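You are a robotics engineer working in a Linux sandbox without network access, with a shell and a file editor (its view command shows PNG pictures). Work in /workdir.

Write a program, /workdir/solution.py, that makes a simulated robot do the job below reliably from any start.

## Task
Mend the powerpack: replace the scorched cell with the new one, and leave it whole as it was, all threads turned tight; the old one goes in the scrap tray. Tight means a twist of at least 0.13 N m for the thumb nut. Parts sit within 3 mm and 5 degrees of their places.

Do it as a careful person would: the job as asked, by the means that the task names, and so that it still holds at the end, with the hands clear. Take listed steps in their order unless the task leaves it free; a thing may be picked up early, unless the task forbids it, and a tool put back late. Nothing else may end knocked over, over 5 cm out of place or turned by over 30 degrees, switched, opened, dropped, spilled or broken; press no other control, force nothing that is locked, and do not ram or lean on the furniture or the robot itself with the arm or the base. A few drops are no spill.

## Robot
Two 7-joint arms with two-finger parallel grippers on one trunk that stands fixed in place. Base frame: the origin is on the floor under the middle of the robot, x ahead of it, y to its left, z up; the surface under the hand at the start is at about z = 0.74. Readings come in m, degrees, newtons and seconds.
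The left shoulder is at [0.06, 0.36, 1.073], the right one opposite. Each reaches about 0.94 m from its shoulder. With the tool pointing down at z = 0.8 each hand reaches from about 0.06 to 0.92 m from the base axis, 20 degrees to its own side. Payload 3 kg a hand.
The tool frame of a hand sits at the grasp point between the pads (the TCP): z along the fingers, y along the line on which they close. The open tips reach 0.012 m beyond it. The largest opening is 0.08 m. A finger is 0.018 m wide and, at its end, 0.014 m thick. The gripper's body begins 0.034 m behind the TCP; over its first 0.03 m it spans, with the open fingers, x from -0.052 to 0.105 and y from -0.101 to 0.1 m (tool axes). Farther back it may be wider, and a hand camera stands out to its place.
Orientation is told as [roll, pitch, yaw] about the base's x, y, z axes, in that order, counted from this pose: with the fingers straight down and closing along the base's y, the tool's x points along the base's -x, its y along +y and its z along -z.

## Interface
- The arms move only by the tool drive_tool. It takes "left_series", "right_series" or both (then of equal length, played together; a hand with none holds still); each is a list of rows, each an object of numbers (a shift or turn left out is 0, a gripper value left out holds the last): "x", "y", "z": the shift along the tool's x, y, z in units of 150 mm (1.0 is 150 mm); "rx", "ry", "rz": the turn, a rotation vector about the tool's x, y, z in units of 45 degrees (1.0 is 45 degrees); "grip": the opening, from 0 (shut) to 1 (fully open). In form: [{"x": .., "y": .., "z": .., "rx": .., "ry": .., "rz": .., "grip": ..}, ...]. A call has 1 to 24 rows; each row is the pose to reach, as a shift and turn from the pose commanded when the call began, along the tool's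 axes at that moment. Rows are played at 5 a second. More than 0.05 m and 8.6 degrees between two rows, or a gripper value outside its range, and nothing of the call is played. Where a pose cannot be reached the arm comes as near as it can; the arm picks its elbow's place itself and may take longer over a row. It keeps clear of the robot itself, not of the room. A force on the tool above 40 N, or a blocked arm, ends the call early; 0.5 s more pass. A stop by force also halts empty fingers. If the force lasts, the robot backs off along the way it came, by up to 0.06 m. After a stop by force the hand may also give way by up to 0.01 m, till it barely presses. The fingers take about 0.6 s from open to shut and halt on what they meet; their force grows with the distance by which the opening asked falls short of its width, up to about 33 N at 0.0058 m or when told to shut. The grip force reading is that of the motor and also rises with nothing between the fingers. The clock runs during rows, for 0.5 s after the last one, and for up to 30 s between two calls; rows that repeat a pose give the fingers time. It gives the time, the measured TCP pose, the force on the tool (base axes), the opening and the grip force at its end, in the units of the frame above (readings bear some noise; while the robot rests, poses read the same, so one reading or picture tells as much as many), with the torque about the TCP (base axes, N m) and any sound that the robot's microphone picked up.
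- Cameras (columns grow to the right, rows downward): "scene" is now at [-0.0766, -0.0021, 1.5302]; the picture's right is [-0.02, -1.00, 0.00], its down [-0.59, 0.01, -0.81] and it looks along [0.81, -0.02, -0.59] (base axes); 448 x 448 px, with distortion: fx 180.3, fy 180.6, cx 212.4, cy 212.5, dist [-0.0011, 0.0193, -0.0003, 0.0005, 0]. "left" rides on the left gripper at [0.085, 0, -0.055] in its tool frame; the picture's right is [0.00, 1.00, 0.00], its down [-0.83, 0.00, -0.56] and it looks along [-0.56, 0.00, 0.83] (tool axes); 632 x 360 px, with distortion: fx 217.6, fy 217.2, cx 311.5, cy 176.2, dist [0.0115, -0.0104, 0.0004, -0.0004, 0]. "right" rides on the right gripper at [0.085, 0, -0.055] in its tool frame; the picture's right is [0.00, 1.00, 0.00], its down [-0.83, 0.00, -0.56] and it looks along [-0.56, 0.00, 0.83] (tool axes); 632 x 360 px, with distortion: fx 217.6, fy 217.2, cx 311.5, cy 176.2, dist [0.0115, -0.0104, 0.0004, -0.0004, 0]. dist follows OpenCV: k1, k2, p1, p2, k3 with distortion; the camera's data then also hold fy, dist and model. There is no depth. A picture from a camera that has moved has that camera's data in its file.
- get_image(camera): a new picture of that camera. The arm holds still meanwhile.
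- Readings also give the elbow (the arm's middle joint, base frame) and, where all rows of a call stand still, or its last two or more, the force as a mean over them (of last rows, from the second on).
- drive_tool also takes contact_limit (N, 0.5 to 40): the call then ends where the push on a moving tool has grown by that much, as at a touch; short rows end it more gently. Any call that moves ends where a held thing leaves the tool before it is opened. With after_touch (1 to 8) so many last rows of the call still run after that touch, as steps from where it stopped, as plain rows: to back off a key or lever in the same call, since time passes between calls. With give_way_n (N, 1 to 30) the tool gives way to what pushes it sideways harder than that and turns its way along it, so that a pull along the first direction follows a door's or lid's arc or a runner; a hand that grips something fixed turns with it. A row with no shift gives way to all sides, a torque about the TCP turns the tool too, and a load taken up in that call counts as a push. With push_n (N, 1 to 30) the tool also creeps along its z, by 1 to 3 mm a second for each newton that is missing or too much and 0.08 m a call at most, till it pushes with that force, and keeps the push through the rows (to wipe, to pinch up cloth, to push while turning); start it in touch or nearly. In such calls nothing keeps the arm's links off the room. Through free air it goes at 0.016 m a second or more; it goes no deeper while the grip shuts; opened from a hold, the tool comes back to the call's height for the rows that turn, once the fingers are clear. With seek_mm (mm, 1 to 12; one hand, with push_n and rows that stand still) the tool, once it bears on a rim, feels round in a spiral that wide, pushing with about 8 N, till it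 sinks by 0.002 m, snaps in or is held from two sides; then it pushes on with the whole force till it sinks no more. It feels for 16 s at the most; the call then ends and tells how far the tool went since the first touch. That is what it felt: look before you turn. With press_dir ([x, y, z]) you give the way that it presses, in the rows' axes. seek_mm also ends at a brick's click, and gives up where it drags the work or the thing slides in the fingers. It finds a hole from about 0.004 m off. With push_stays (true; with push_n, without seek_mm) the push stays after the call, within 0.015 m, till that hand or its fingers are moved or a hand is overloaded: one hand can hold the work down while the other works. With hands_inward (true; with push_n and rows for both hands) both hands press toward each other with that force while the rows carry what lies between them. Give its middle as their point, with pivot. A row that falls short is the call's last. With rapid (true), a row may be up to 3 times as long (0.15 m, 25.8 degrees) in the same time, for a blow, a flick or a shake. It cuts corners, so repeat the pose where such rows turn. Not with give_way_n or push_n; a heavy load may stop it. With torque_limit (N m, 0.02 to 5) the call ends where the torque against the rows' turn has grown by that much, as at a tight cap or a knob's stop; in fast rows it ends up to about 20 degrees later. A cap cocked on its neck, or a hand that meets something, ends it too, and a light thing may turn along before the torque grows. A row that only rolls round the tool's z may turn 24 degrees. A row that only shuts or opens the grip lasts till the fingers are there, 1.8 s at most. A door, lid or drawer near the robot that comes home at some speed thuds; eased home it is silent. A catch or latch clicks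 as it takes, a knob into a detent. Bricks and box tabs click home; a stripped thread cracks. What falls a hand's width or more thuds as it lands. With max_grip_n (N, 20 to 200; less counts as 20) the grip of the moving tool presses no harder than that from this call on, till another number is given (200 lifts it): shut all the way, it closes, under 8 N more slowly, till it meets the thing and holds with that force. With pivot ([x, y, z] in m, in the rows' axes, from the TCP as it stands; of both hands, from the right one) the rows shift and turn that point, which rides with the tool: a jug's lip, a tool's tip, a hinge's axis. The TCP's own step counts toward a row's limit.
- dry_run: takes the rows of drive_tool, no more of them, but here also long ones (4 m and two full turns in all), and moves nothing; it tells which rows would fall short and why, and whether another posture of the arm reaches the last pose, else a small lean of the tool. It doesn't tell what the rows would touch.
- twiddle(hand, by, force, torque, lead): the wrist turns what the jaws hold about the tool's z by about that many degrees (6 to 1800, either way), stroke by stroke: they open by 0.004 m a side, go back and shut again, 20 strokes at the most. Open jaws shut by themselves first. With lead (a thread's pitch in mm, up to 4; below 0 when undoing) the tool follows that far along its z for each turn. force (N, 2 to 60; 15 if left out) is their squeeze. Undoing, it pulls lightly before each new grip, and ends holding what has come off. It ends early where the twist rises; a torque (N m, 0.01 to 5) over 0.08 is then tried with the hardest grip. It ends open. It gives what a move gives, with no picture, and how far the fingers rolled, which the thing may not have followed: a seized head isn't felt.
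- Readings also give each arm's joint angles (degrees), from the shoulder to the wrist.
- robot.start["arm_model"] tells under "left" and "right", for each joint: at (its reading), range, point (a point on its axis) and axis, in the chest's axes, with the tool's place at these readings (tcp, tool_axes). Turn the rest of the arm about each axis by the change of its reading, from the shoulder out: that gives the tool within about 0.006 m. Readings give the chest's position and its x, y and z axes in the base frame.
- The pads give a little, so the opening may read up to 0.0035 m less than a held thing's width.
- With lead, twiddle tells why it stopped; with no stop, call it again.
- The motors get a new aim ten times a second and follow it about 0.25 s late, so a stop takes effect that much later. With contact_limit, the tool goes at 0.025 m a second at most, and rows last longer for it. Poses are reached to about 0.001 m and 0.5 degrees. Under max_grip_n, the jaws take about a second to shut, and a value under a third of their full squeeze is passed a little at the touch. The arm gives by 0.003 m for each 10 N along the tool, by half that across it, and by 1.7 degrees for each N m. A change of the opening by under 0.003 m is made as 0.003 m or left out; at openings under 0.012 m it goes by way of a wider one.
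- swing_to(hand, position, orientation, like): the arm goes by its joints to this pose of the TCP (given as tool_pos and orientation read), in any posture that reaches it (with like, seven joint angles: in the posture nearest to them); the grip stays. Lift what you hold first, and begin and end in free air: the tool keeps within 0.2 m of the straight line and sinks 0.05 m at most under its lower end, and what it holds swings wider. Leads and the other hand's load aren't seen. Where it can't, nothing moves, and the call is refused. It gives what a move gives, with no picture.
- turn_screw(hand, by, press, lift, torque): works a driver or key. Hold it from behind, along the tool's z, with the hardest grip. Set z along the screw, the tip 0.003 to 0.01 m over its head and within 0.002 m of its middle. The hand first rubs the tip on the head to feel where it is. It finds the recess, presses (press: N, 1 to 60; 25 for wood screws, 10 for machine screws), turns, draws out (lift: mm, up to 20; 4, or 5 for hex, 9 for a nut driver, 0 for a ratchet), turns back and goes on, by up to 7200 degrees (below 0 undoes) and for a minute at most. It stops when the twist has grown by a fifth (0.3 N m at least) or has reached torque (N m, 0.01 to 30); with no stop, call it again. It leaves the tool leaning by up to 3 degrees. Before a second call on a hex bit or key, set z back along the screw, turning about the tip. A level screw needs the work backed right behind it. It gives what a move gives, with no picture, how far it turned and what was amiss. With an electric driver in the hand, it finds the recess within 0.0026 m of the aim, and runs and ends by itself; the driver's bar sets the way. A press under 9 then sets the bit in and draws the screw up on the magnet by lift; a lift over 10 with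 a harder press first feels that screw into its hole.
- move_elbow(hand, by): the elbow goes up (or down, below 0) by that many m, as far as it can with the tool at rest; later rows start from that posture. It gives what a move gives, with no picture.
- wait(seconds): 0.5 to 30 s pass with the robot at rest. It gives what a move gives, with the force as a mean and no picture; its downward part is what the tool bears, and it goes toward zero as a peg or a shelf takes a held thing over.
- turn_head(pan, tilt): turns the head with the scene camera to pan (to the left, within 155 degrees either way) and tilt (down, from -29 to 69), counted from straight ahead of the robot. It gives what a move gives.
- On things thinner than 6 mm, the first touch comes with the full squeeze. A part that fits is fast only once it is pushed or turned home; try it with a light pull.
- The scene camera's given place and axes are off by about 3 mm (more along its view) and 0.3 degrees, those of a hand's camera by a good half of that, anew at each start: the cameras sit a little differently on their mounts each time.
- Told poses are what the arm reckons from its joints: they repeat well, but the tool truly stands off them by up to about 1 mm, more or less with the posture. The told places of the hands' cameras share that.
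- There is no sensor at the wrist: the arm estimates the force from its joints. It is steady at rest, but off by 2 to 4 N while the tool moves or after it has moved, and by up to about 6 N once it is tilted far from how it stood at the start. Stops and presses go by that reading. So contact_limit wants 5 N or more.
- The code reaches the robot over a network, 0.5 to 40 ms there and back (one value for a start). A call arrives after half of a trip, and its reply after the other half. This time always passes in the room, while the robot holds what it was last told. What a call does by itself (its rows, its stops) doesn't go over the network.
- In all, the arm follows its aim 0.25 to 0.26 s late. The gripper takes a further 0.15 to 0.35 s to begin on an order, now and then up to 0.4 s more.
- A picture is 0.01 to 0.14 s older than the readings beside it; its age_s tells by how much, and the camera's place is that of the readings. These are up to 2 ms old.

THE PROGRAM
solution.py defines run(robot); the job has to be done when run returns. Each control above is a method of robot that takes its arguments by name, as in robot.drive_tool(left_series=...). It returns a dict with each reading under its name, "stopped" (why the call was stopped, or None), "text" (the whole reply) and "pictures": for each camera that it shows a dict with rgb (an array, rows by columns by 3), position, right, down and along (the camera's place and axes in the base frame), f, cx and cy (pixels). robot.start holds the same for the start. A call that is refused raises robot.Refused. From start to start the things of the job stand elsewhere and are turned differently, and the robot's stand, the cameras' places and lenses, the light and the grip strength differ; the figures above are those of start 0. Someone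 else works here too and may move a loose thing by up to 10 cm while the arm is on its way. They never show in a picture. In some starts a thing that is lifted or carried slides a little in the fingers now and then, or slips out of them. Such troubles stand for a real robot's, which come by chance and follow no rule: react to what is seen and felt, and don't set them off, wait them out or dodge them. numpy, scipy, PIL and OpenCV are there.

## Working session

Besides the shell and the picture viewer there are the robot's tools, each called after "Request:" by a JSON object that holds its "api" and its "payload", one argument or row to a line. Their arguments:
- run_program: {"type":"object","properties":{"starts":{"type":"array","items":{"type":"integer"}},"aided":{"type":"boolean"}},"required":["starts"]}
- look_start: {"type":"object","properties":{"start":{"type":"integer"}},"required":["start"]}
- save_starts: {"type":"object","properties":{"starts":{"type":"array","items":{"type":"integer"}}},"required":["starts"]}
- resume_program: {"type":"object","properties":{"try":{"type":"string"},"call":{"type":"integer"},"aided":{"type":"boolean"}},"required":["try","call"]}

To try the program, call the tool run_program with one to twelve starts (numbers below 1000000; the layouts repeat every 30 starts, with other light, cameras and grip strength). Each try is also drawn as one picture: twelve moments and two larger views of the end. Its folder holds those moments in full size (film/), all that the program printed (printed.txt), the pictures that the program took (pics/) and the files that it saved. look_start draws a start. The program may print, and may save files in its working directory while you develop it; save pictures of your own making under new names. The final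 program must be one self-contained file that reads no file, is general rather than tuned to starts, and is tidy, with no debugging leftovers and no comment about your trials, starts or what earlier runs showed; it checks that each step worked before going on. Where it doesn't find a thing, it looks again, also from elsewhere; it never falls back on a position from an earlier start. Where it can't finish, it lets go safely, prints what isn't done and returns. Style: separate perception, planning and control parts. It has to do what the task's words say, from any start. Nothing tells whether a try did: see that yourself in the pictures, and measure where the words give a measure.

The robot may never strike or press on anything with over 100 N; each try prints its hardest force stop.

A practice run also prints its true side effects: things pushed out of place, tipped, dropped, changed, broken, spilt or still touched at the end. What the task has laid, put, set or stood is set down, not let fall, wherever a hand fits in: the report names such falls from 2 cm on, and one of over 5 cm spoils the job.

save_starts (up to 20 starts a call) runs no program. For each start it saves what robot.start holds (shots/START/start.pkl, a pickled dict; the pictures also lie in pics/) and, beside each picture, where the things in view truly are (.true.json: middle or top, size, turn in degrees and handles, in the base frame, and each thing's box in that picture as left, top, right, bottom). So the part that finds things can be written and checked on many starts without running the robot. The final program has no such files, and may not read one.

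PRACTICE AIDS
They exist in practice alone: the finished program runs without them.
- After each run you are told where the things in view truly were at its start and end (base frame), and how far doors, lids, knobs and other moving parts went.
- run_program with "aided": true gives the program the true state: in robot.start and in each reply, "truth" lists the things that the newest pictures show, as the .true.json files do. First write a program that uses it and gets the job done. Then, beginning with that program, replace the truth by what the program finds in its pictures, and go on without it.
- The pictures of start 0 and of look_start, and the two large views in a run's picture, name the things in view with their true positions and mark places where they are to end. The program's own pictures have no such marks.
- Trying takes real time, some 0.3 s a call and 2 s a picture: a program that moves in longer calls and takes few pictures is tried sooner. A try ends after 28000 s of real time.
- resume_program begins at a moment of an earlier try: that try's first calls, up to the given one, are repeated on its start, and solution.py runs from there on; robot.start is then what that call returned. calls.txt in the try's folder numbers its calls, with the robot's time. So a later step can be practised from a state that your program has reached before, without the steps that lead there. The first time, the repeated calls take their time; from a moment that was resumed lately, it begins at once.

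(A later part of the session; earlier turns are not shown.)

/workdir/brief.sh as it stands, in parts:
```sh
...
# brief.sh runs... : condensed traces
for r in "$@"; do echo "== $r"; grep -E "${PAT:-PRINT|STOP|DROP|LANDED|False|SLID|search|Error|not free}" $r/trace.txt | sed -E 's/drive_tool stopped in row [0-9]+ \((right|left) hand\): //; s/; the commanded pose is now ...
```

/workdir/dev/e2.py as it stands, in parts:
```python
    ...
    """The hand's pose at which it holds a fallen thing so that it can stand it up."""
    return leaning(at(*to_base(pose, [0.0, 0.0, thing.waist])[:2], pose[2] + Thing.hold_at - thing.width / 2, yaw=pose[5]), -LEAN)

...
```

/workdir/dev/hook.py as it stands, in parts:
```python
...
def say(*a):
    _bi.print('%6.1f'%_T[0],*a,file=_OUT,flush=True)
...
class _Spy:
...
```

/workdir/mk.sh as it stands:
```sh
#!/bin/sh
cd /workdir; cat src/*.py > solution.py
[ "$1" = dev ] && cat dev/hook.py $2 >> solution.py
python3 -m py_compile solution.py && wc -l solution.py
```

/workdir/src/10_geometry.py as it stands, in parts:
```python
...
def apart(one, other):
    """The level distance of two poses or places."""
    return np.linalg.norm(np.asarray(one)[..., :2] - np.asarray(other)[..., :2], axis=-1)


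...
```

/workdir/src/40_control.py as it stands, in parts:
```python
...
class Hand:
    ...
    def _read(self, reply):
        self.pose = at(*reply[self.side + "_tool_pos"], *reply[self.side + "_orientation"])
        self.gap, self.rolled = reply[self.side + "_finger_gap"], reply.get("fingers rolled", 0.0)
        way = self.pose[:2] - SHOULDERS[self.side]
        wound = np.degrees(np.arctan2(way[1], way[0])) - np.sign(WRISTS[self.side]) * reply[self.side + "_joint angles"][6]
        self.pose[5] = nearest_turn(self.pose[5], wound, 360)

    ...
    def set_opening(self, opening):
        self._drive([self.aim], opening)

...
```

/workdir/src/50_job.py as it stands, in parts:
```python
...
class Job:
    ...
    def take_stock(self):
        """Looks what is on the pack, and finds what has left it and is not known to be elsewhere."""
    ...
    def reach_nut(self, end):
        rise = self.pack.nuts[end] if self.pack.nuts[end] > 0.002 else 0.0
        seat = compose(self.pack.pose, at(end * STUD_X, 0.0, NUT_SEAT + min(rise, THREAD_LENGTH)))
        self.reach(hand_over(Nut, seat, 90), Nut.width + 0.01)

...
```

Request:
{"api": "run_program", "payload": {
  "starts": [0,1,2,4,5,6,7,8,9,10,11,13],
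  "aided": true
}}

```text
start 0: the program ran to its end; ended at 1176 s after 339 calls; force stops 0; side effects: bp base was pushed out of place; picture: runs/029_start0/film.png
truly, at the start (base frame, m): cell frame middle [0.613, -0.095, 0.81], turned -90.0 degrees; contact lid middle [0.613, -0.095, 0.822], turned -90.0 degrees; new cell middle [0.534, -0.098, 0.773], turned 146.0 degrees; thumb nut middle [0.613, -0.032, 0.836], turned -90.0 degrees; thumb nut middle [0.613, -0.158, 0.836], turned -90.0 degrees; scrap tray top [0.528, 0.032, 0.744], turned 3.0 degrees; grey keycap middle [0.696, 0.142, 0.745], turned -97.0 degrees; orange keycap middle [0.644, 0.142, 0.745], turned -90.0 degrees; orange keycap middle [0.696, 0.19, 0.745], turned -97.0 degrees; grey keycap middle [0.644, 0.19, 0.745], turned -90.0 degrees; cell stand middle [0.613, 0.055, 0.751], turned -90.0 degrees; teal keycap middle [0.696, 0.238, 0.745], turned -83.0 degrees; black knob middle [0.775, 0.205, 0.748], turned -90.0 degrees; teal keycap middle [0.644, 0.238, 0.745], turned -83.0 degrees; swab tube middle [0.52, -0.344, 0.785], turned -90.0 degrees; lens fluid bottle middle [0.53, -0.397, 0.774], turned -90.0 degrees
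truly, at the end (base frame, m): cell frame middle [0.558, -0.074, 0.81], turned -143.0 degrees; contact lid middle [0.558, -0.074, 0.822], turned -143.0 degrees; battery cell middle [0.531, -0.094, 0.781], turned -143.0 degrees; thumb nut middle [0.609, -0.036, 0.836], turned -158.0 degrees; thumb nut middle [0.508, -0.112, 0.836], turned -66.0 degrees; scorched cell middle [0.528, 0.033, 0.777], turned -90.0 degrees; scrap tray top [0.528, 0.032, 0.744], turned 3.0 degrees; screen spray middle [0.44, -0.494, 0.795], turned -90.0 degrees; air blower middle [0.435, -0.427, 0.798], turned -90.0 degrees; red lens brush middle [0.43, -0.362, 0.788], turned -90.0 degrees; putty pot middle [0.525, -0.467, 0.769], turned -90.0 degrees; swab tube middle [0.52, -0.344, 0.785], turned -90.0 degrees; lens fluid bottle middle [0.53, -0.397, 0.774], turned -90.0 degrees; cleaning caddy middle [0.533, -0.422, 0.752], turned -90.0 degrees
The powerpack is mended.

start 1: the program ran to its end; ended at 1194 s after 332 calls; force stops 0; side effects: none; picture: runs/029_start1/film.png
truly, at the start (base frame, m): cell frame middle [0.563, -0.045, 0.81], turned -90.0 degrees; contact lid middle [0.563, -0.045, 0.822], turned -90.0 degrees; battery cell middle [0.563, -0.011, 0.781], turned -90.0 degrees; battery cell middle [0.563, -0.034, 0.781], turned -90.0 degrees; new cell middle [0.443, 0.103, 0.773], turned 100.0 degrees; battery cell middle [0.563, -0.079, 0.781], turned -90.0 degrees; thumb nut middle [0.563, 0.018, 0.836], turned -90.0 degrees; thumb nut middle [0.563, -0.108, 0.836], turned -90.0 degrees; scorched cell middle [0.563, -0.056, 0.781], turned -90.0 degrees; scrap tray top [0.585, -0.195, 0.744], turned -90.0 degrees; swab tube middle [0.47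, -0.294, 0.785], turned -90.0 degrees; lens fluid bottle middle [0.48, -0.347, 0.774], turned -90.0 degrees; red lens brush middle [0.38, -0.312, 0.788], turned -90.0 degrees; air blower middle [0.385, -0.377, 0.798], turned -90.0 degrees; putty pot middle [0.475, -0.417, 0.769], turned -90.0 degrees; cleaning caddy middle [0.483, -0.372, 0.752], turned -90.0 degrees
truly, at the end (base frame, m): cell frame middle [0.563, -0.046, 0.81], turned -91.0 degrees; contact lid middle [0.563, -0.046, 0.822], turned -91.0 degrees; battery cell middle [0.563, -0.012, 0.781], turned -91.0 degrees; battery cell middle [0.563, -0.035, 0.781], turned -91.0 degrees; new cell middle [0.562, -0.057, 0.781], turned 99.0 degrees; battery cell middle [0.562, -0.08, 0.781], turned -91.0 degrees; thumb nut middle [0.564, 0.017, 0.836], turned -173.0 degrees; thumb nut middle [0.562, -0.109, 0.836], turned -139.0 degrees; scorched cell middle [0.586, -0.193, 0.777], turned -89.0 degrees; scrap tray top [0.585, -0.195, 0.744], turned -90.0 degrees; screen spray middle [0.39, -0.444, 0.795], turned -90.0 degrees; air blower middle [0.385, -0.377, 0.798], turned -90.0 degrees; putty pot middle [0.475, -0.417, 0.769], turned -90.0 degrees; red lens brush middle [0.38, -0.312, 0.788], turned -90.0 degrees; lens fluid bottle middle [0.48, -0.347, 0.774], turned -90.0 degrees; swab tube middle [0.47, -0.294, 0.785], turned -90.0 degrees
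While trying to take the second thumb nut off: the thumb nut has left the fingers.
The powerpack is mended.

start 2: the program ran to its end; ended at 1226 s after 392 calls; force stops 0; side effects: none; picture: runs/029_start2/film.png
truly, at the start (base frame, m): cell frame middle [0.613, -0.045, 0.81], turned -90.0 degrees; contact lid middle [0.613, -0.045, 0.822], turned -90.0 degrees; new cell middle [0.729, 0.021, 0.773], turned 128.0 degrees; thumb nut middle [0.613, 0.018, 0.836], turned -90.0 degrees; thumb nut middle [0.613, -0.108, 0.836], turned -90.0 degrees; scrap tray top [0.635, -0.195, 0.744], turned -90.0 degrees; orange keycap middle [0.644, 0.192, 0.745], turned -90.0 degrees; grey keycap middle [0.696, 0.192, 0.745], turned -97.0 degrees; grey keycap middle [0.644, 0.24, 0.745], turned -90.0 degrees; orange keycap middle [0.696, 0.24, 0.745], turned -97.0 degrees; cell stand middle [0.613, 0.105, 0.751], turned -90.0 degrees; teal keycap middle [0.644, 0.288, 0.745], turned -83.0 degrees; teal keycap middle [0.696, 0.288, 0.745], turned -83.0 degrees; black knob middle [0.775, 0.255, 0.748], turned -90.0 degrees; swab tube middle [0.52, -0.294, 0.785], turned -90.0 degrees; lens fluid bottle middle [0.53, -0.347, 0.774], turned -90.0 degrees
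truly, at the end (base frame, m): cell frame middle [0.614, -0.046, 0.81], turned -90.0 degrees; contact lid middle [0.614, -0.046, 0.822], turned -90.0 degrees; battery cell middle [0.613, -0.012, 0.781], turned -90.0 degrees; battery cell middle [0.614, -0.035, 0.781], turned -90.0 degrees; new cell middle [0.614, -0.057, 0.781], turned 159.0 degrees; battery cell middle [0.614, -0.08, 0.781], turned -90.0 degrees; thumb nut middle [0.614, 0.017, 0.836], turned -144.0 degrees; thumb nut middle [0.614, -0.109, 0.836], turned -48.0 degrees; scorched cell middle [0.634, -0.191, 0.777], turned -90.0 degrees; scrap tray top [0.635, -0.195, 0.744], turned -90.0 degrees; screen spray middle [0.44, -0.444, 0.795], turned -90.0 degrees; air blower middle [0.435, -0.377, 0.798], turned -90.0 degrees; red lens brush middle [0.43, -0.312, 0.788], turned -90.0 degrees; putty pot middle [0.525, -0.417, 0.769], turned -90.0 degrees; lens fluid bottle middle [0.53, -0.347, 0.774], turned -90.0 degrees; swab tube middle [0.52, -0.294, 0.785], turned -90.0 degrees
While trying to put the lid back: the lid has left the fingers.
While trying to put the lid back: the lid has left the fingers.
While trying to screw the first thumb nut on: the thumb nut has left the fingers.
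The powerpack is mended.

start 4: the program ran to its end; ended at 692 s after 218 calls; force stops 0; side effects: none; picture: runs/029_start4/film.png
truly, at the start (base frame, m): cell frame middle [0.613, 0.005, 0.81], turned -90.0 degrees; contact lid middle [0.613, 0.005, 0.822], turned -90.0 degrees; battery cell middle [0.613, 0.039, 0.781], turned -90.0 degrees; battery cell middle [0.613, 0.016, 0.781], turned -90.0 degrees; new cell middle [0.448, 0.121, 0.773], turned 37.0 degrees; battery cell middle [0.613, -0.029, 0.781], turned -90.0 degrees; thumb nut middle [0.613, 0.068, 0.836], turned -90.0 degrees; thumb nut middle [0.613, -0.058, 0.836], turned -90.0 degrees; scorched cell middle [0.613, -0.006, 0.781], turned -90.0 degrees; scrap tray top [0.614, -0.144, 0.744], turned -107.0 degrees; swab tube middle [0.52, -0.244, 0.785], turned -90.0 degrees; red lens brush middle [0.43, -0.262, 0.788], turned -90.0 degrees; lens fluid bottle middle [0.53, -0.297, 0.774], turned -90.0 degrees; air blower middle [0.435, -0.327, 0.798], turned -90.0 degrees; scrap tray middle [0.614, -0.144, 0.752], turned -107.0 degrees; orange keycap middle [0.644, 0.242, 0.745], turned -90.0 degrees
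truly, at the end (base frame, m): cell frame middle [0.462, -0.062, 0.744], turned -172.0 degrees; contact lid middle [0.466, -0.068, 0.756], turned -158.0 degrees; battery cell middle [0.611, 0.04, 0.781], turned -91.0 degrees; battery cell middle [0.611, 0.017, 0.781], turned -90.0 degrees; new cell middle [0.611, -0.005, 0.781], turned 36.0 degrees; battery cell middle [0.611, -0.028, 0.781], turned -91.0 degrees; thumb nut middle [0.452, 0.041, 0.746], turned -79.0 degrees; thumb nut middle [0.492, 0.004, 0.746], turned -177.0 degrees; scorched cell middle [0.615, -0.142, 0.777], turned -77.0 degrees; scrap tray top [0.614, -0.144, 0.744], turned -107.0 degrees; screen spray middle [0.44, -0.394, 0.795], turned -90.0 degrees; air blower middle [0.435, -0.327, 0.798], turned -90.0 degrees; putty pot middle [0.525, -0.367, 0.769], turned -90.0 degrees; red lens brush middle [0.43, -0.262, 0.788], turned -90.0 degrees; lens fluid bottle middle [0.53, -0.297, 0.774], turned -90.0 degrees; swab tube middle [0.52, -0.244, 0.785], turned -90.0 degrees
While trying to put the frame back: the lid has left the fingers.
Stopped: the frame is not to be seen.
Not done: put the frame back; put the lid back; screw the first thumb nut on; screw the second thumb nut on; tighten the first thumb nut; tighten the second thumb nut; see that the scorched cell is still in the tray.

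start 5: the program ran to its end; ended at 1145 s after 288 calls; force stops 0; side effects: none; picture: runs/029_start5/film.png
truly, at the start (base frame, m): cell frame middle [0.563, 0.055, 0.81], turned -90.0 degrees; contact lid middle [0.563, 0.055, 0.822], turned -90.0 degrees; battery cell middle [0.563, 0.089, 0.781], turned -90.0 degrees; battery cell middle [0.563, 0.066, 0.781], turned -90.0 degrees; new cell middle [0.466, -0.009, 0.773], turned 30.0 degrees; battery cell middle [0.563, 0.021, 0.781], turned -90.0 degrees; thumb nut middle [0.563, 0.118, 0.836], turned -90.0 degrees; thumb nut middle [0.563, -0.008, 0.836], turned -90.0 degrees; scorched cell middle [0.563, 0.044, 0.781], turned -90.0 degrees; scrap tray top [0.597, -0.095, 0.744], turned 168.0 degrees; swab tube middle [0.47, -0.194, 0.785], turned -90.0 degrees; lens fluid bottle middle [0.48, -0.247, 0.774], turned -90.0 degrees; red lens brush middle [0.38, -0.212, 0.788], turned -90.0 degrees; putty pot middle [0.475, -0.317, 0.769], turned -90.0 degrees; cleaning caddy middle [0.483, -0.272, 0.752], turned -90.0 degrees; air blower middle [0.385, -0.277, 0.798], turned -90.0 degrees
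truly, at the end (base frame, m): cell frame middle [0.562, 0.053, 0.81], turned -88.0 degrees; contact lid middle [0.562, 0.053, 0.822], turned -88.0 degrees; battery cell middle [0.561, 0.086, 0.781], turned -87.0 degrees; battery cell middle [0.562, 0.064, 0.781], turned -88.0 degrees; new cell middle [0.562, 0.041, 0.781], turned 77.0 degrees; battery cell middle [0.563, 0.019, 0.781], turned -88.0 degrees; thumb nut middle [0.56, 0.116, 0.836], turned 121.0 degrees; thumb nut middle [0.565, -0.01, 0.836], turned 141.0 degrees; scorched cell middle [0.598, -0.093, 0.777], turned -90.0 degrees; scrap tray top [0.597, -0.095, 0.744], turned 168.0 degrees; screen spray middle [0.39, -0.344, 0.795], turned -90.0 degrees; air blower middle [0.385, -0.277, 0.798], turned -90.0 degrees; putty pot middle [0.475, -0.317, 0.769], turned -90.0 degrees; red lens brush middle [0.38, -0.212, 0.788], turned -90.0 degrees; keypad base middle [0.595, 0.54, 0.755], turned -90.0 degrees; lens fluid bottle middle [0.48, -0.247, 0.774], turned -90.0 degrees
The powerpack is mended.

start 6: the program ran to its end; ended at 1233 s after 343 calls; force stops 0; side effects: none; picture: runs/029_start6/film.png
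truly, at the start (base frame, m): contact lid middle [0.513, 0.005, 0.822], turned -90.0 degrees; new cell middle [0.351, 0.109, 0.773], turned 143.0 degrees; thumb nut middle [0.513, 0.068, 0.836], turned -90.0 degrees; thumb nut middle [0.513, -0.058, 0.836], turned -90.0 degrees; scrap tray top [0.535, -0.145, 0.744], turned -90.0 degrees; cell stand middle [0.513, 0.155, 0.751], turned -90.0 degrees; orange keycap middle [0.544, 0.242, 0.745], turned -90.0 degrees; grey keycap middle [0.543, 0.29, 0.745], turned -90.0 degrees; grey keycap middle [0.596, 0.242, 0.745], turned -97.0 degrees; scrap tray middle [0.535, -0.145, 0.752], turned -90.0 degrees; orange keycap middle [0.596, 0.29, 0.745], turned -97.0 degrees; teal keycap middle [0.543, 0.338, 0.745], turned -83.0 degrees; teal keycap middle [0.596, 0.338, 0.745], turned -83.0 degrees; swab tube middle [0.42, -0.244, 0.785], turned -90.0 degrees; cleaning caddy middle [0.433, -0.322, 0.752], turned -90.0 degrees; green cloth middle [0.755, -0.397, 0.758], its own corners [[0.816, -0.3, 0.743], [0.733, -0.369, 0.741], [0.672, -0.501, 0.741], [0.827, -0.375, 0.741]], 22% lying open
truly, at the end (base frame, m): cell frame middle [0.507, 0.003, 0.81], turned -95.0 degrees; contact lid middle [0.507, 0.003, 0.822], turned -95.0 degrees; battery cell middle [0.51, 0.037, 0.781], turned -95.0 degrees; battery cell middle [0.508, 0.015, 0.781], turned -95.0 degrees; new cell middle [0.506, -0.008, 0.781], turned 137.0 degrees; battery cell middle [0.504, -0.03, 0.781], turned -95.0 degrees; thumb nut middle [0.513, 0.066, 0.836], turned 147.0 degrees; thumb nut middle [0.501, -0.059, 0.836], turned -138.0 degrees; scorched cell middle [0.535, -0.143, 0.777], turned -104.0 degrees; scrap tray top [0.535, -0.145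, 0.744], turned -90.0 degrees; screen spray middle [0.34, -0.394, 0.795], turned -90.0 degrees; putty pot middle [0.425, -0.367, 0.769], turned -90.0 degrees; air blower middle [0.335, -0.327, 0.798], turned -90.0 degrees; red lens brush middle [0.33, -0.262, 0.788], turned -90.0 degrees; lens fluid bottle middle [0.43, -0.297, 0.774], turned -90.0 degrees; swab tube middle [0.42, -0.244, 0.785], turned -90.0 degrees
The powerpack is mended.

start 7: the program ran to its end; ended at 712 s after 209 calls; force stops 0; side effects: none; picture: runs/029_start7/film.png
truly, at the start (base frame, m): cell frame middle [0.613, 0.005, 0.81], turned -90.0 degrees; contact lid middle [0.613, 0.005, 0.822], turned -90.0 degrees; battery cell middle [0.613, 0.039, 0.781], turned -90.0 degrees; battery cell middle [0.613, 0.016, 0.781], turned -90.0 degrees; new cell middle [0.723, 0.049, 0.773], turned -110.0 degrees; battery cell middle [0.613, -0.029, 0.781], turned -90.0 degrees; thumb nut middle [0.613, 0.068, 0.836], turned -90.0 degrees; thumb nut middle [0.613, -0.058, 0.836], turned -90.0 degrees; scorched cell middle [0.613, -0.006, 0.781], turned -90.0 degrees; scrap tray top [0.635, -0.145, 0.744], turned -90.0 degrees; swab tube middle [0.52, -0.244, 0.785], turned -90.0 degrees; lens fluid bottle middle [0.53, -0.297, 0.774], turned -90.0 degrees; scrap tray middle [0.635, -0.145, 0.752], turned -90.0 degrees; cleaning caddy middle [0.533, -0.322, 0.752], turned -90.0 degrees; red lens brush middle [0.43, -0.262, 0.788], turned -90.0 degrees; putty pot middle [0.525, -0.367, 0.769], turned -90.0 degrees
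truly, at the end (base frame, m): cell frame middle [0.468, -0.063, 0.744], turned 179.0 degrees; contact lid middle [0.468, -0.064, 0.756], turned 179.0 degrees; battery cell middle [0.613, 0.039, 0.781], turned -91.0 degrees; battery cell middle [0.612, 0.017, 0.781], turned -91.0 degrees; new cell middle [0.526, 0.013, 0.749], turned -2.0 degrees; battery cell middle [0.611, -0.028, 0.781], turned -91.0 degrees; thumb nut middle [0.46, 0.043, 0.746], turned -77.0 degrees; thumb nut middle [0.495, 0.004, 0.746], turned -176.0 degrees; scorched cell middle [0.635, -0.143, 0.777], turned -90.0 degrees; scrap tray top [0.635, -0.145, 0.744], turned -90.0 degrees; screen spray middle [0.44, -0.394, 0.795], turned -90.0 degrees; air blower middle [0.435, -0.327, 0.798], turned -90.0 degrees; putty pot middle [0.525, -0.367, 0.769], turned -90.0 degrees; red lens brush middle [0.43, -0.262, 0.788], turned -90.0 degrees; lens fluid bottle middle [0.53, -0.297, 0.774], turned -90.0 degrees; swab tube middle [0.52, -0.244, 0.785], turned -90.0 degrees
While trying to put the new cell in: the new cell has left the fingers.
While trying to put the new cell in: the right hand cannot get at the new cell.
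While trying to put the new cell in: the right hand cannot get at the new cell.
While trying to put the new cell in: the right hand cannot get at the new cell.
While trying to put the new cell in: the right hand cannot get at the new cell.
While trying to put the new cell in: the right hand cannot get at the new cell.
Stopped: too many tries to put the new cell in.
Not done: put the new cell in; put the frame back; put the lid back; screw the first thumb nut on; screw the second thumb nut on; tighten the first thumb nut; tighten the second thumb nut; see that the scorched cell is still in the tray.

start 8: the program ran to its end; ended at 1253 s after 363 calls; force stops 0; side effects: none; picture: runs/029_start8/film.png
truly, at the start (base frame, m): contact lid middle [0.563, 0.055, 0.822], turned -90.0 degrees; battery cell middle [0.563, 0.089, 0.781], turned -90.0 degrees; battery cell middle [0.563, 0.066, 0.781], turned -90.0 degrees; new cell middle [0.62, 0.14, 0.773], turned -51.0 degrees; battery cell middle [0.563, 0.021, 0.781], turned -90.0 degrees; thumb nut middle [0.563, 0.118, 0.836], turned -90.0 degrees; thumb nut middle [0.563, -0.008, 0.836], turned -90.0 degrees; scorched cell middle [0.563, 0.044, 0.781], turned -90.0 degrees; scrap tray top [0.593, -0.102, 0.744], turned 178.0 degrees; swab tube middle [0.47, -0.194, 0.785], turned -90.0 degrees; scrap tray middle [0.593, -0.102, 0.752], turned 178.0 degrees; lens fluid bottle middle [0.48, -0.247, 0.774], turned -90.0 degrees; cleaning caddy middle [0.483, -0.272, 0.752], turned -90.0 degrees; powerpack base middle [0.563, 0.055, 0.79], turned -90.0 degrees; red lens brush middle [0.38, -0.212, 0.788], turned -90.0 degrees; cell stand middle [0.563, 0.205, 0.751], turned -90.0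 degrees
truly, at the end (base frame, m): cell frame middle [0.56, 0.055, 0.81], turned -92.0 degrees; contact lid middle [0.56, 0.055, 0.822], turned -92.0 degrees; battery cell middle [0.562, 0.088, 0.781], turned -92.0 degrees; battery cell middle [0.561, 0.066, 0.781], turned -92.0 degrees; new cell middle [0.56, 0.043, 0.781], turned -23.0 degrees; battery cell middle [0.559, 0.021, 0.781], turned -92.0 degrees; thumb nut middle [0.563, 0.118, 0.836], turned -151.0 degrees; thumb nut middle [0.558, -0.008, 0.836], turned -128.0 degrees; scorched cell middle [0.594, -0.101, 0.777], turned -91.0 degrees; scrap tray top [0.593, -0.102, 0.744], turned 178.0 degrees; screen spray middle [0.39, -0.344, 0.795], turned -90.0 degrees; air blower middle [0.385, -0.277, 0.798], turned -90.0 degrees; putty pot middle [0.475, -0.317, 0.769], turned -90.0 degrees; red lens brush middle [0.38, -0.212, 0.788], turned -90.0 degrees; keypad base middle [0.595, 0.54, 0.755], turned -90.0 degrees; lens fluid bottle middle [0.48, -0.247, 0.774], turned -90.0 degrees
The powerpack is mended.

start 9: the program ran to its end; ended at 1249 s after 380 calls; force stops 0; side effects: none; picture: runs/029_start9/film.png
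truly, at the start (base frame, m): cell frame middle [0.513, 0.005, 0.81], turned -90.0 degrees; contact lid middle [0.513, 0.005, 0.822], turned -90.0 degrees; new cell middle [0.6, 0.039, 0.773], turned -91.0 degrees; thumb nut middle [0.513, 0.068, 0.836], turned -90.0 degrees; thumb nut middle [0.513, -0.058, 0.836], turned -90.0 degrees; scrap tray top [0.611, -0.068, 0.744], turned -157.0 degrees; orange keycap middle [0.544, 0.242, 0.745], turned -90.0 degrees; grey keycap middle [0.543, 0.29, 0.745], turned -90.0 degrees; grey keycap middle [0.596, 0.242, 0.745], turned -97.0 degrees; swab tube middle [0.42, -0.244, 0.785], turned -90.0 degrees; orange keycap middle [0.596, 0.29, 0.745], turned -97.0 degrees; teal keycap middle [0.543, 0.338, 0.745], turned -83.0 degrees; cell stand middle [0.513, 0.155, 0.751], turned -90.0 degrees; teal keycap middle [0.596, 0.338, 0.745], turned -83.0 degrees; scrap tray middle [0.611, -0.068, 0.752], turned -157.0 degrees; black knob middle [0.675, 0.305, 0.748], turned -90.0 degrees
truly, at the end (base frame, m): cell frame middle [0.512, 0.006, 0.81], turned -92.0 degrees; contact lid middle [0.512, 0.006, 0.822], turned -92.0 degrees; battery cell middle [0.513, 0.04, 0.781], turned -92.0 degrees; battery cell middle [0.512, 0.018, 0.781], turned -93.0 degrees; new cell middle [0.511, -0.005, 0.781], turned -108.0 degrees; battery cell middle [0.51, -0.027, 0.781], turned -93.0 degrees; thumb nut middle [0.514, 0.069, 0.836], turned -142.0 degrees; thumb nut middle [0.509, -0.057, 0.836], turned -92.0 degrees; scorched cell middle [0.611, -0.068, 0.777], turned -75.0 degrees; scrap tray top [0.611, -0.068, 0.744], turned -157.0 degrees; screen spray middle [0.34, -0.394, 0.795], turned -90.0 degrees; putty pot middle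 [0.425, -0.367, 0.769], turned -90.0 degrees; air blower middle [0.335, -0.327, 0.798], turned -90.0 degrees; red lens brush middle [0.33, -0.262, 0.788], turned -90.0 degrees; lens fluid bottle middle [0.43, -0.297, 0.774], turned -90.0 degrees; keypad base middle [0.545, 0.49, 0.755], turned -90.0 degrees
While trying to see how the work stands: the lid has left the fingers.
The powerpack is mended.

start 10: the program ran to its end; ended at 1106 s after 289 calls; force stops 0; side effects: none; picture: runs/029_start10/film.png
truly, at the start (base frame, m): cell frame middle [0.513, 0.005, 0.81], turned -90.0 degrees; contact lid middle [0.513, 0.005, 0.822], turned -90.0 degrees; new cell middle [0.418, 0.023, 0.773], turned 156.0 degrees; thumb nut middle [0.513, 0.068, 0.836], turned -90.0 degrees; thumb nut middle [0.513, -0.058, 0.836], turned -90.0 degrees; scrap tray top [0.535, -0.145, 0.744], turned -90.0 degrees; grey keycap middle [0.596, 0.242, 0.745], turned -97.0 degrees; orange keycap middle [0.596, 0.29, 0.745], turned -97.0 degrees; black knob middle [0.675, 0.305, 0.748], turned -90.0 degrees; orange keycap middle [0.544, 0.242, 0.745], turned -90.0 degrees; grey keycap middle [0.543, 0.29, 0.745], turned -90.0 degrees; teal keycap middle [0.596, 0.338, 0.745], turned -83.0 degrees; teal keycap middle [0.543, 0.338, 0.745], turned -83.0 degrees; cell stand middle [0.513, 0.155, 0.751], turned -90.0 degrees; scrap tray middle [0.535, -0.145, 0.752], turned -90.0 degrees; circuit board middle [0.637, 0.49, 0.764], turned -90.0 degrees
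truly, at the end (base frame, m): cell frame middle [0.509, 0.006, 0.81], turned -93.0 degrees; contact lid middle [0.509, 0.006, 0.822], turned -93.0 degrees; battery cell middle [0.511, 0.04, 0.781], turned -93.0 degrees; battery cell middle [0.51, 0.017, 0.781], turned -93.0 degrees; new cell middle [0.509, -0.005, 0.781], turned 168.0 degrees; battery cell middle [0.508, -0.028, 0.781], turned -93.0 degrees; thumb nut middle [0.513, 0.069, 0.836], turned 104.0 degrees; thumb nut middle [0.506, -0.057, 0.836], turned -87.0 degrees; scorched cell middle [0.535, -0.143, 0.777], turned -90.0 degrees; scrap tray top [0.535, -0.145, 0.744], turned -90.0 degrees; screen spray middle [0.34, -0.394, 0.795], turned -90.0 degrees; putty pot middle [0.425, -0.367, 0.769], turned -90.0 degrees; air blower middle [0.335, -0.327, 0.798], turned -90.0 degrees; red lens brush middle [0.33, -0.262, 0.788], turned -90.0 degrees; lens fluid bottle middle [0.43, -0.297, 0.774], turned -90.0 degrees; swab tube middle [0.42, -0.244, 0.785], turned -90.0 degrees
The powerpack is mended.

start 11: the program ran to its end; ended at 1232 s after 366 calls; force stops 0; side effects: none; picture: runs/029_start11/film.png
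truly, at the start (base frame, m): cell frame middle [0.563, 0.055, 0.81], turned -90.0 degrees; contact lid middle [0.563, 0.055, 0.822], turned -90.0 degrees; new cell middle [0.5, -0.029, 0.773], turned -102.0 degrees; thumb nut middle [0.563, 0.118, 0.836], turned -90.0 degrees; thumb nut middle [0.563, -0.008, 0.836], turned -90.0 degrees; scrap tray top [0.585, -0.095, 0.744], turned -90.0 degrees; cleaning caddy middle [0.483, -0.272, 0.752], turned -90.0 degrees; swab tube middle [0.47, -0.194, 0.785], turned -90.0 degrees; lens fluid bottle middle [0.48, -0.247, 0.774], turned -90.0 degrees; putty pot middle [0.475, -0.317, 0.769], turned -90.0 degrees; scrap tray middle [0.585, -0.095, 0.752], turned -90.0 degrees; green cloth middle [0.805, -0.347, 0.758], its own corners [[0.866, -0.25, 0.743], [0.783, -0.318, 0.741], [0.722, -0.451, 0.741], [0.877, -0.325, 0.741]], 22% lying open; cell stand middle [0.563, 0.205, 0.751], turned -90.0 degrees; red lens brush middle [0.38, -0.212, 0.788], turned -90.0 degrees; air blower middle [0.385, -0.277, 0.798], turned -90.0 degrees; screen spray middle [0.39, -0.344, 0.795], turned -90.0 degrees
truly, at the end (base frame, m): cell frame middle [0.529, 0.063, 0.81], turned -126.0 degrees; contact lid middle [0.529, 0.063, 0.822], turned -126.0 degrees; new cell middle [0.522, 0.053, 0.781], turned -122.0 degrees; battery cell middle [0.509, 0.035, 0.781], turned -126.0 degrees; thumb nut middle [0.566, 0.114, 0.836], turned 128.0 degrees; thumb nut middle [0.492, 0.011, 0.836], turned 150.0 degrees; scorched cell middle [0.586, -0.093, 0.777], turned -90.0 degrees; scrap tray top [0.585, -0.095, 0.744], turned -90.0 degrees; screen spray middle [0.39, -0.344, 0.795], turned -90.0 degrees; air blower middle [0.385,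 -0.277, 0.798], turned -90.0 degrees; putty pot middle [0.475, -0.317, 0.769], turned -90.0 degrees; red lens brush middle [0.38, -0.212, 0.788], turned -90.0 degrees; keypad base middle [0.595, 0.54, 0.755], turned -90.0 degrees; lens fluid bottle middle [0.48, -0.247, 0.774], turned -90.0 degrees
The powerpack is mended.

start 13: the program ran to its end; ended at 1217 s after 528 calls; force stops 0; side effects: none; picture: runs/029_start13/film.png
truly, at the start (base frame, m): contact lid middle [0.513, 0.005, 0.822], turned -90.0 degrees; new cell middle [0.589, 0.152, 0.773], turned -136.0 degrees; thumb nut middle [0.513, 0.068, 0.836], turned -90.0 degrees; thumb nut middle [0.513, -0.058, 0.836], turned -90.0 degrees; scrap tray top [0.535, -0.145, 0.744], turned -90.0 degrees; cell stand middle [0.513, 0.155, 0.751], turned -90.0 degrees; orange keycap middle [0.544, 0.242, 0.745], turned -90.0 degrees; grey keycap middle [0.543, 0.29, 0.745], turned -90.0 degrees; scrap tray middle [0.535, -0.145, 0.752], turned -90.0 degrees; grey keycap middle [0.596, 0.242, 0.745], turned -97.0 degrees; orange keycap middle [0.596, 0.29, 0.745], turned -97.0 degrees; teal keycap middle [0.543, 0.338, 0.745], turned -83.0 degrees; green cloth middle [0.755, -0.397, 0.758], its own corners [[0.816, -0.3, 0.743], [0.733, -0.369, 0.741], [0.672, -0.501, 0.741], [0.827, -0.375, 0.741]], 22% lying open; swab tube middle [0.42, -0.244, 0.785], turned -90.0 degrees; teal keycap middle [0.596, 0.338, 0.745], turned -83.0 degrees; powerpack leaflet middle [0.832, 0.023, 0.873], turned -81.0 degrees
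truly, at the end (base frame, m): cell frame middle [0.503, 0.003, 0.81], turned -97.0 degrees; contact lid middle [0.503, 0.003, 0.822], turned -97.0 degrees; battery cell middle [0.507, 0.036, 0.781], turned -96.0 degrees; battery cell middle [0.504, 0.014, 0.781], turned -96.0 degrees; new cell middle [0.501, -0.008, 0.781], turned -97.0 degrees; battery cell middle [0.499, -0.031, 0.781], turned -97.0 degrees; thumb nut middle [0.424, 0.044, 0.746], turned 178.0 degrees; thumb nut middle [0.495, -0.059, 0.837], turned 70.0 degrees; scorched cell middle [0.535, -0.143, 0.777], turned -90.0 degrees; scrap tray top [0.535, -0.145, 0.744], turned -90.0 degrees; screen spray middle [0.34, -0.394, 0.795], turned -90.0 degrees; putty pot middle [0.425, -0.367, 0.769], turned -90.0 degrees; air blower middle [0.335, -0.327, 0.798], turned -90.0 degrees; red lens brush middle [0.33, -0.262, 0.788], turned -90.0 degrees; lens fluid bottle middle [0.43, -0.297, 0.774], turned -90.0 degrees; swab tube middle [0.42, -0.244, 0.785], turned -90.0 degrees
While trying to take the second thumb nut off: the thumb nut is not seen in one place.
While trying to put the new cell in: the new cell has left the fingers.
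While trying to screw the second thumb nut on: the thumb nut is not seen in one place.
While trying to screw the second thumb nut on: the thumb nut is not seen in one place.
While trying to screw the second thumb nut on: the thumb nut is not seen in one place.
While trying to screw the second thumb nut on: the thumb nut is not seen in one place.
While trying to screw the second thumb nut on: the thumb nut is not seen in one place.
While trying to screw the second thumb nut on: the thumb nut is not seen in one place.
Stopped: too many tries to screw the second thumb nut on.
Not done: screw the second thumb nut on; tighten the first thumb nut; tighten the second thumb nut; see that the scorched cell is still in the tray.
```

```bash
cd /workdir; for s in 0 11; do echo == $s; grep -E "twiddle|pack|_nut|STOP" runs/029_start$s/trace.txt | sed -E 's/stopped: //; s/\[0\.0, 0\.0, /[/; s/  +/ /g' | cut -c1-150 | awk 'NR<=16 || /nut/ || f{print} /replace_nut/{f=1}'; done
```

```text
== 0
 37.9 #14 pack [613.7 -95.5 740.0 | 0.0 0.0 90.0] lid {-1: 0.5, 1: 0.8} true [0.613, -0.095, 0.79] yaw -90.0 tilt 0
 60.5 #30 pack [613.1 -95.0 740.0 | 0.0 0.0 89.9] lid {-1: 0.5, 1: 0.4} true [0.613, -0.095, 0.79] yaw -90.0 tilt 0
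 60.5 #30 remove_nut -1
 131.9 #35 twiddle -1080.0 0.21 -> -870.0 [0.613, -0.1589, 0.8452] [0.3, -0.7, -119.5] None
 203.2 #36 twiddle -1080.0 0.21 -> -900.0 [0.6129, -0.1589, 0.8472] [1.0, -0.3, -119.1] None
 246.4 #37 twiddle -1080.0 0.21 -> -540.0 [0.613, -0.1599, 0.8529] [0.8, 0.1, -119.0] it has come off its thread and is still held
 273.3 #56 pack [612.6 -97.1 740.0 | 0.0 0.0 90.8] lid {1: 0.3} true [0.612, -0.097, 0.79] yaw -89.0 tilt 0
 273.3 #56 remove_nut 1
 346.9 #63 twiddle -1080.0 0.21 -> -880.0 [0.611, -0.0338, 0.846] [-0.1, 0.2, -109.6] None
 421.6 #66 twiddle -1080.0 0.21 -> -900.0 [0.6111, -0.0327, 0.8479] [0.1, 0.7, -109.2] None
 466.6 #69 twiddle -1080.0 0.21 -> -540.0 [0.611, -0.0339, 0.8545] [-0.5, 0.3, -108.9] it has come off its thread and is still held
 494.0 #89 pack [612.1 -96.0 740.0 | 0.0 0.0 90.7] lid {} true [0.612, -0.096, 0.79] yaw -89.0 tilt 0
 529.6 #112 pack [612.1 -96.0 740.0 | 0.0 0.0 90.9] frame {} true [0.612, -0.096, 0.79] yaw -89.0 tilt 0
 566.9 #137 pack [611.7 -96.3 740.0 | 0.0 0.0 91.1] oxoo {} true [0.612, -0.096, 0.79] yaw -89.0 tilt 0
 600.9 #162 pack [611.3 -96.1 740.0 | 0.0 0.0 91.0] o-oo {} true [0.612, -0.096, 0.79] yaw -89.0 tilt 0
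 634.7 #187 pack [611.6 -96.1 740.0 | 0.0 0.0 91.0] oooo {} true [0.612, -0.096, 0.79] yaw -89.0 tilt 0
 702.3 #234 replace_nut -1
 794.8 #259 twiddle 1080.0 0.12 -> 1080.0 [0.6102, -0.1607, 0.8463] [0.7, 0.5, -89.6] None
 855.4 #262 twiddle 900.0 0.12 -> 900.0 [0.6075, -0.1649, 0.8458] [0.0, 0.2, -90.1] None
 864.8 #269 pack [608.5 -96.5 740.0 | 0.0 0.0 94.3] lid {-1: 0.6} true [0.608, -0.096, 0.79] yaw -86.0 tilt 0
 864.8 #269 replace_nut 1
 956.0 #293 twiddle 1080.0 0.12 -> 1080.0 [0.6039, -0.0339, 0.8459] [-0.4, -0.2, -86.2] None
1017.8 #296 twiddle 1080.0 0.12 -> 910.0 [0.6131, -0.0328, 0.8435] [-0.4, -0.5, -97.2] None
1051.2 #297 twiddle 1080.0 0.12 -> 209.0 [0.613, -0.0328, 0.8428] [0.8, 0.5, 88.8] the twist at the wrist rose to the torque asked for
1056.5 #301 pack [612.7 -95.5 740.0 | 0.0 0.0 90.2] lid {-1: 0.9, 1: 0.4} true [0.613, -0.095, 0.79] yaw -90.0 tilt 0
1056.5 #301 tighten_nut -1
1083.2 #306 twiddle 1080.0 0.12 -> 139.0 [0.6129, -0.1587, 0.8434] [0.0, -0.2, 10.7] the twist at the wrist rose to the torque asked for
1093.4 #307 twiddle 65 0.19 -> 65.0 [0.613, -0.1584, 0.8433] [0.0, -0.2, -54.5] None
1105.2 #308 twiddle 10 0.16 -> 0.0 [0.613, -0.1585, 0.8433] [0.0, -0.2, -58.0] the twist at the wrist rose to the torque asked for
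1109.6 #312 pack [612.4 -95.8 740.0 | 0.0 0.0 90.1] lid {-1: 0.6, 1: 0.5} true [0.613, -0.096, 0.79] yaw -90.0 tilt 0
1109.6 #312 tighten_nut 1
1122.7 #317 twiddle 10 0.16 -> 10.0 [0.6126, -0.0327, 0.8435] [0.1, 0.1, 79.8] None
1136.5 #318 twiddle 20 0.19 -> 8.0 [0.6119, -0.0337, 0.8436] [0.2, 0.2, 43.0] the twist at the wrist rose to the torque asked for
1148.0 #319 twiddle 10 0.16 -> 0.0 [0.6119, -0.0335, 0.8437] [0.5, 0.3, 37.4] the twist at the wrist rose to the torque asked for
1151.8 #323 sight powerpack False [612.4 -95.8 740.0 | 0.0 0.0 90.1] true [0.558, -0.074, 0.79] yaw -143.0 tilt 0
1151.8 #323 search powerpack
1162.6 #329 pack [558.3 -73.8 740.0 | 0.0 0.0 37.1] lid {-1: 0.4, 1: 0.6} true [0.558, -0.074, 0.79] yaw -143.0 tilt 0
1170.5 #337 pack [558.5 -74.1 740.0 | 0.0 0.0 37.2] lid {-1: 0.3, 1: 0.6} true [0.558, -0.074, 0.79] yaw -143.0 tilt 0
1176.4 PRINT The powerpack is mended.
== 11
 45.7 #14 pack [566.8 56.2 740.0 | 0.0 0.0 89.7] lid {-1: -0.4, 1: -1.2} true [0.563, 0.055, 0.79] yaw -90.0 tilt 0
 69.1 #30 pack [563.4 55.5 740.0 | 0.0 0.0 90.0] lid {-1: -0.0, 1: -0.3} true [0.563, 0.055, 0.79] yaw -90.0 tilt 0
 69.1 #30 remove_nut -1
 144.9 #37 twiddle -1080.0 0.21 -> -890.0 [0.5636, -0.0096, 0.8459] [0.7, -0.4, -100.0] None
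 221.3 #40 twiddle -1080.0 0.21 -> -900.0 [0.5631, -0.0108, 0.8478] [0.0, 0.1, -99.8] None
 267.2 #43 twiddle -1080.0 0.21 -> -540.0 [0.565, -0.009, 0.8545] [0.4, 0.2, -99.6] it has come off its thread and is still held
 296.5 #63 pack [563.6 53.6 740.0 | 0.0 0.0 91.3] lid {1: -0.2} true [0.563, 0.053, 0.79] yaw -89.0 tilt 0
 296.5 #63 remove_nut 1
 371.3 #68 twiddle -1080.0 0.21 -> -890.0 [0.5596, 0.1164, 0.8447] [0.2, 0.5, -99.7] None
 447.5 #71 twiddle -1080.0 0.21 -> -900.0 [0.5607, 0.1183, 0.8466] [0.3, 0.3, -99.7] None
 493.8 #74 twiddle -1080.0 0.21 -> -540.0 [0.5634, 0.1176, 0.8526] [0.1, 0.6, -99.7] it has come off its thread and is still held
 522.7 #94 pack [563.1 55.5 740.0 | 0.0 0.0 90.4] lid {} true [0.563, 0.055, 0.79] yaw -90.0 tilt 0
 556.5 #117 pack [563.4 55.5 740.0 | 0.0 0.0 90.4] frame {} true [0.563, 0.055, 0.79] yaw -90.0 tilt 0
 593.9 #142 pack [562.4 55.5 740.0 | 0.0 0.0 90.5] oxoo {} true [0.563, 0.055, 0.79] yaw -90.0 tilt 0
 627.9 #167 pack [562.3 55.6 740.0 | 0.0 0.0 90.6] o-oo {} true [0.563, 0.055, 0.79] yaw -90.0 tilt 0
 663.2 #193 pack [562.3 55.3 740.0 | 0.0 0.0 90.4] oooo {} true [0.562, 0.055, 0.79] yaw -90.0 tilt 0
 738.0 #247 replace_nut -1
 849.6 #291 twiddle 1080.0 0.12 -> 1080.0 [0.5587, -0.0105, 0.8463] [-0.4, 0.2, -89.9] None
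 913.0 #294 twiddle 900.0 0.12 -> 900.0 [0.562, -0.0123, 0.8445] [-0.7, -0.1, -90.7] None
 922.0 #301 pack [564.0 53.9 740.0 | 0.0 0.0 90.9] lid {-1: 0.5} true [0.563, 0.054, 0.79] yaw -89.0 tilt 0
 922.0 #301 replace_nut 1
1012.1 #323 twiddle 1080.0 0.12 -> 1070.0 [0.5633, 0.117, 0.8453] [0.5, -0.1, -79.9] None
1074.1 #324 twiddle 1080.0 0.12 -> 900.0 [0.5646, 0.1178, 0.8432] [-0.4, -0.6, -80.8] None
1110.7 #325 twiddle 1080.0 0.12 -> 275.0 [0.5622, 0.116, 0.843] [-0.2, 0.7, 57.0] the twist at the wrist rose to the torque asked for
1121.2 #334 pack [529.5 62.9 740.0 | 0.0 0.0 58.5] lid {-1: 0.2, 1: -0.2} true [0.529, 0.063, 0.79] yaw -122.0 tilt 0
1121.2 #334 tighten_nut -1
1149.5 #339 twiddle 1080.0 0.12 -> 157.0 [0.4952, 0.0096, 0.8427] [0.1, 0.3, -36.3] the twist at the wrist rose to the torque asked for
1175.7 #342 twiddle 65 0.19 -> 65.0 [0.4951, 0.0095, 0.8428] [0.0, -0.1, -41.7] None
1187.7 #343 twiddle 10 0.16 -> 0.0 [0.4947, 0.0098, 0.8429] [0.1, -0.1, -44.0] the twist at the wrist rose to the torque asked for
1191.5 #347 pack [530.5 61.9 740.0 | 0.0 0.0 55.4] lid {-1: -0.3, 1: -0.2} true [0.53, 0.061, 0.79] yaw -125.0 tilt 0
1191.5 #347 tighten_nut 1
1212.3 #352 twiddle 10 0.16 -> 0.0 [0.5665, 0.1146, 0.8436] [-0.1, -0.1, 83.4] the twist at the wrist rose to the torque asked for
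1218.3 #356 pack [529.5 62.8 740.0 | 0.0 0.0 54.2] lid {-1: -0.2, 1: -0.1} true [0.529, 0.063, 0.79] yaw -126.0 tilt 0
1225.7 #364 pack [529.7 62.8 740.0 | 0.0 0.0 54.1] lid {-1: -0.2, 1: -0.2} true [0.529, 0.063, 0.79] yaw -126.0 tilt 0
1232.1 PRINT The powerpack is mended.
```

```bash
cd /workdir && cat > dev/x_twist.py <<'E'
def run(robot):
    spy=_Spy(robot); job=Job(spy); hand=job.hand
    job.take_stock()
    k=int(round(job.pack.pose[0]/0.05))%3   # 0.513->1, 0.563->2, 0.613->0
    push={1:0,2:12,0:25}[k]; say('push',push)
    def truth():
        spy.get_image(camera='right'); t={}
        for x in spy.truth:
            if x['name'] in('contact lid','powerpack base'): t[x['name'][:3]]=(x['centre'][:2],x['yaw'])
            if x['name']=='thumb nut' and apart(np.array(x['centre']),hand.pose)<0.02: t['nut']=x['yaw']
        return t
    def turn(by,step,**o):
        n=int(round(abs(by)/step)); rows=[{'rz':by*(i+1)/n/45} for i in range(n)]
        if push: o['push_n']=push
        r=spy.drive_tool(right_series=rows,**o); hand._read(r); hand.aim=hand.pose.copy()
        say('turn',by,o.get('torque_limit',''),'yaw %.1f z %.1f'%(hand.pose[5],hand.pose[2]*1e3),'Fz',r['right_force'][2],'T',r['right_ft_torque'][2],(r['stopped'] or '')[:60],truth())
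    job.reach_nut(-1); hand.set_opening(0.0)
    turn(0.01,0.01); turn(0.01,0.01)
    for _ in range(4): turn(-5,1)
    for _ in range(4): turn(-20,4)
    for _ in range(6): turn(10,2)
    for _ in range(16): turn(5,1)
E
./mk.sh dev dev/x_twist.py
```

```text
1515 solution.py
```

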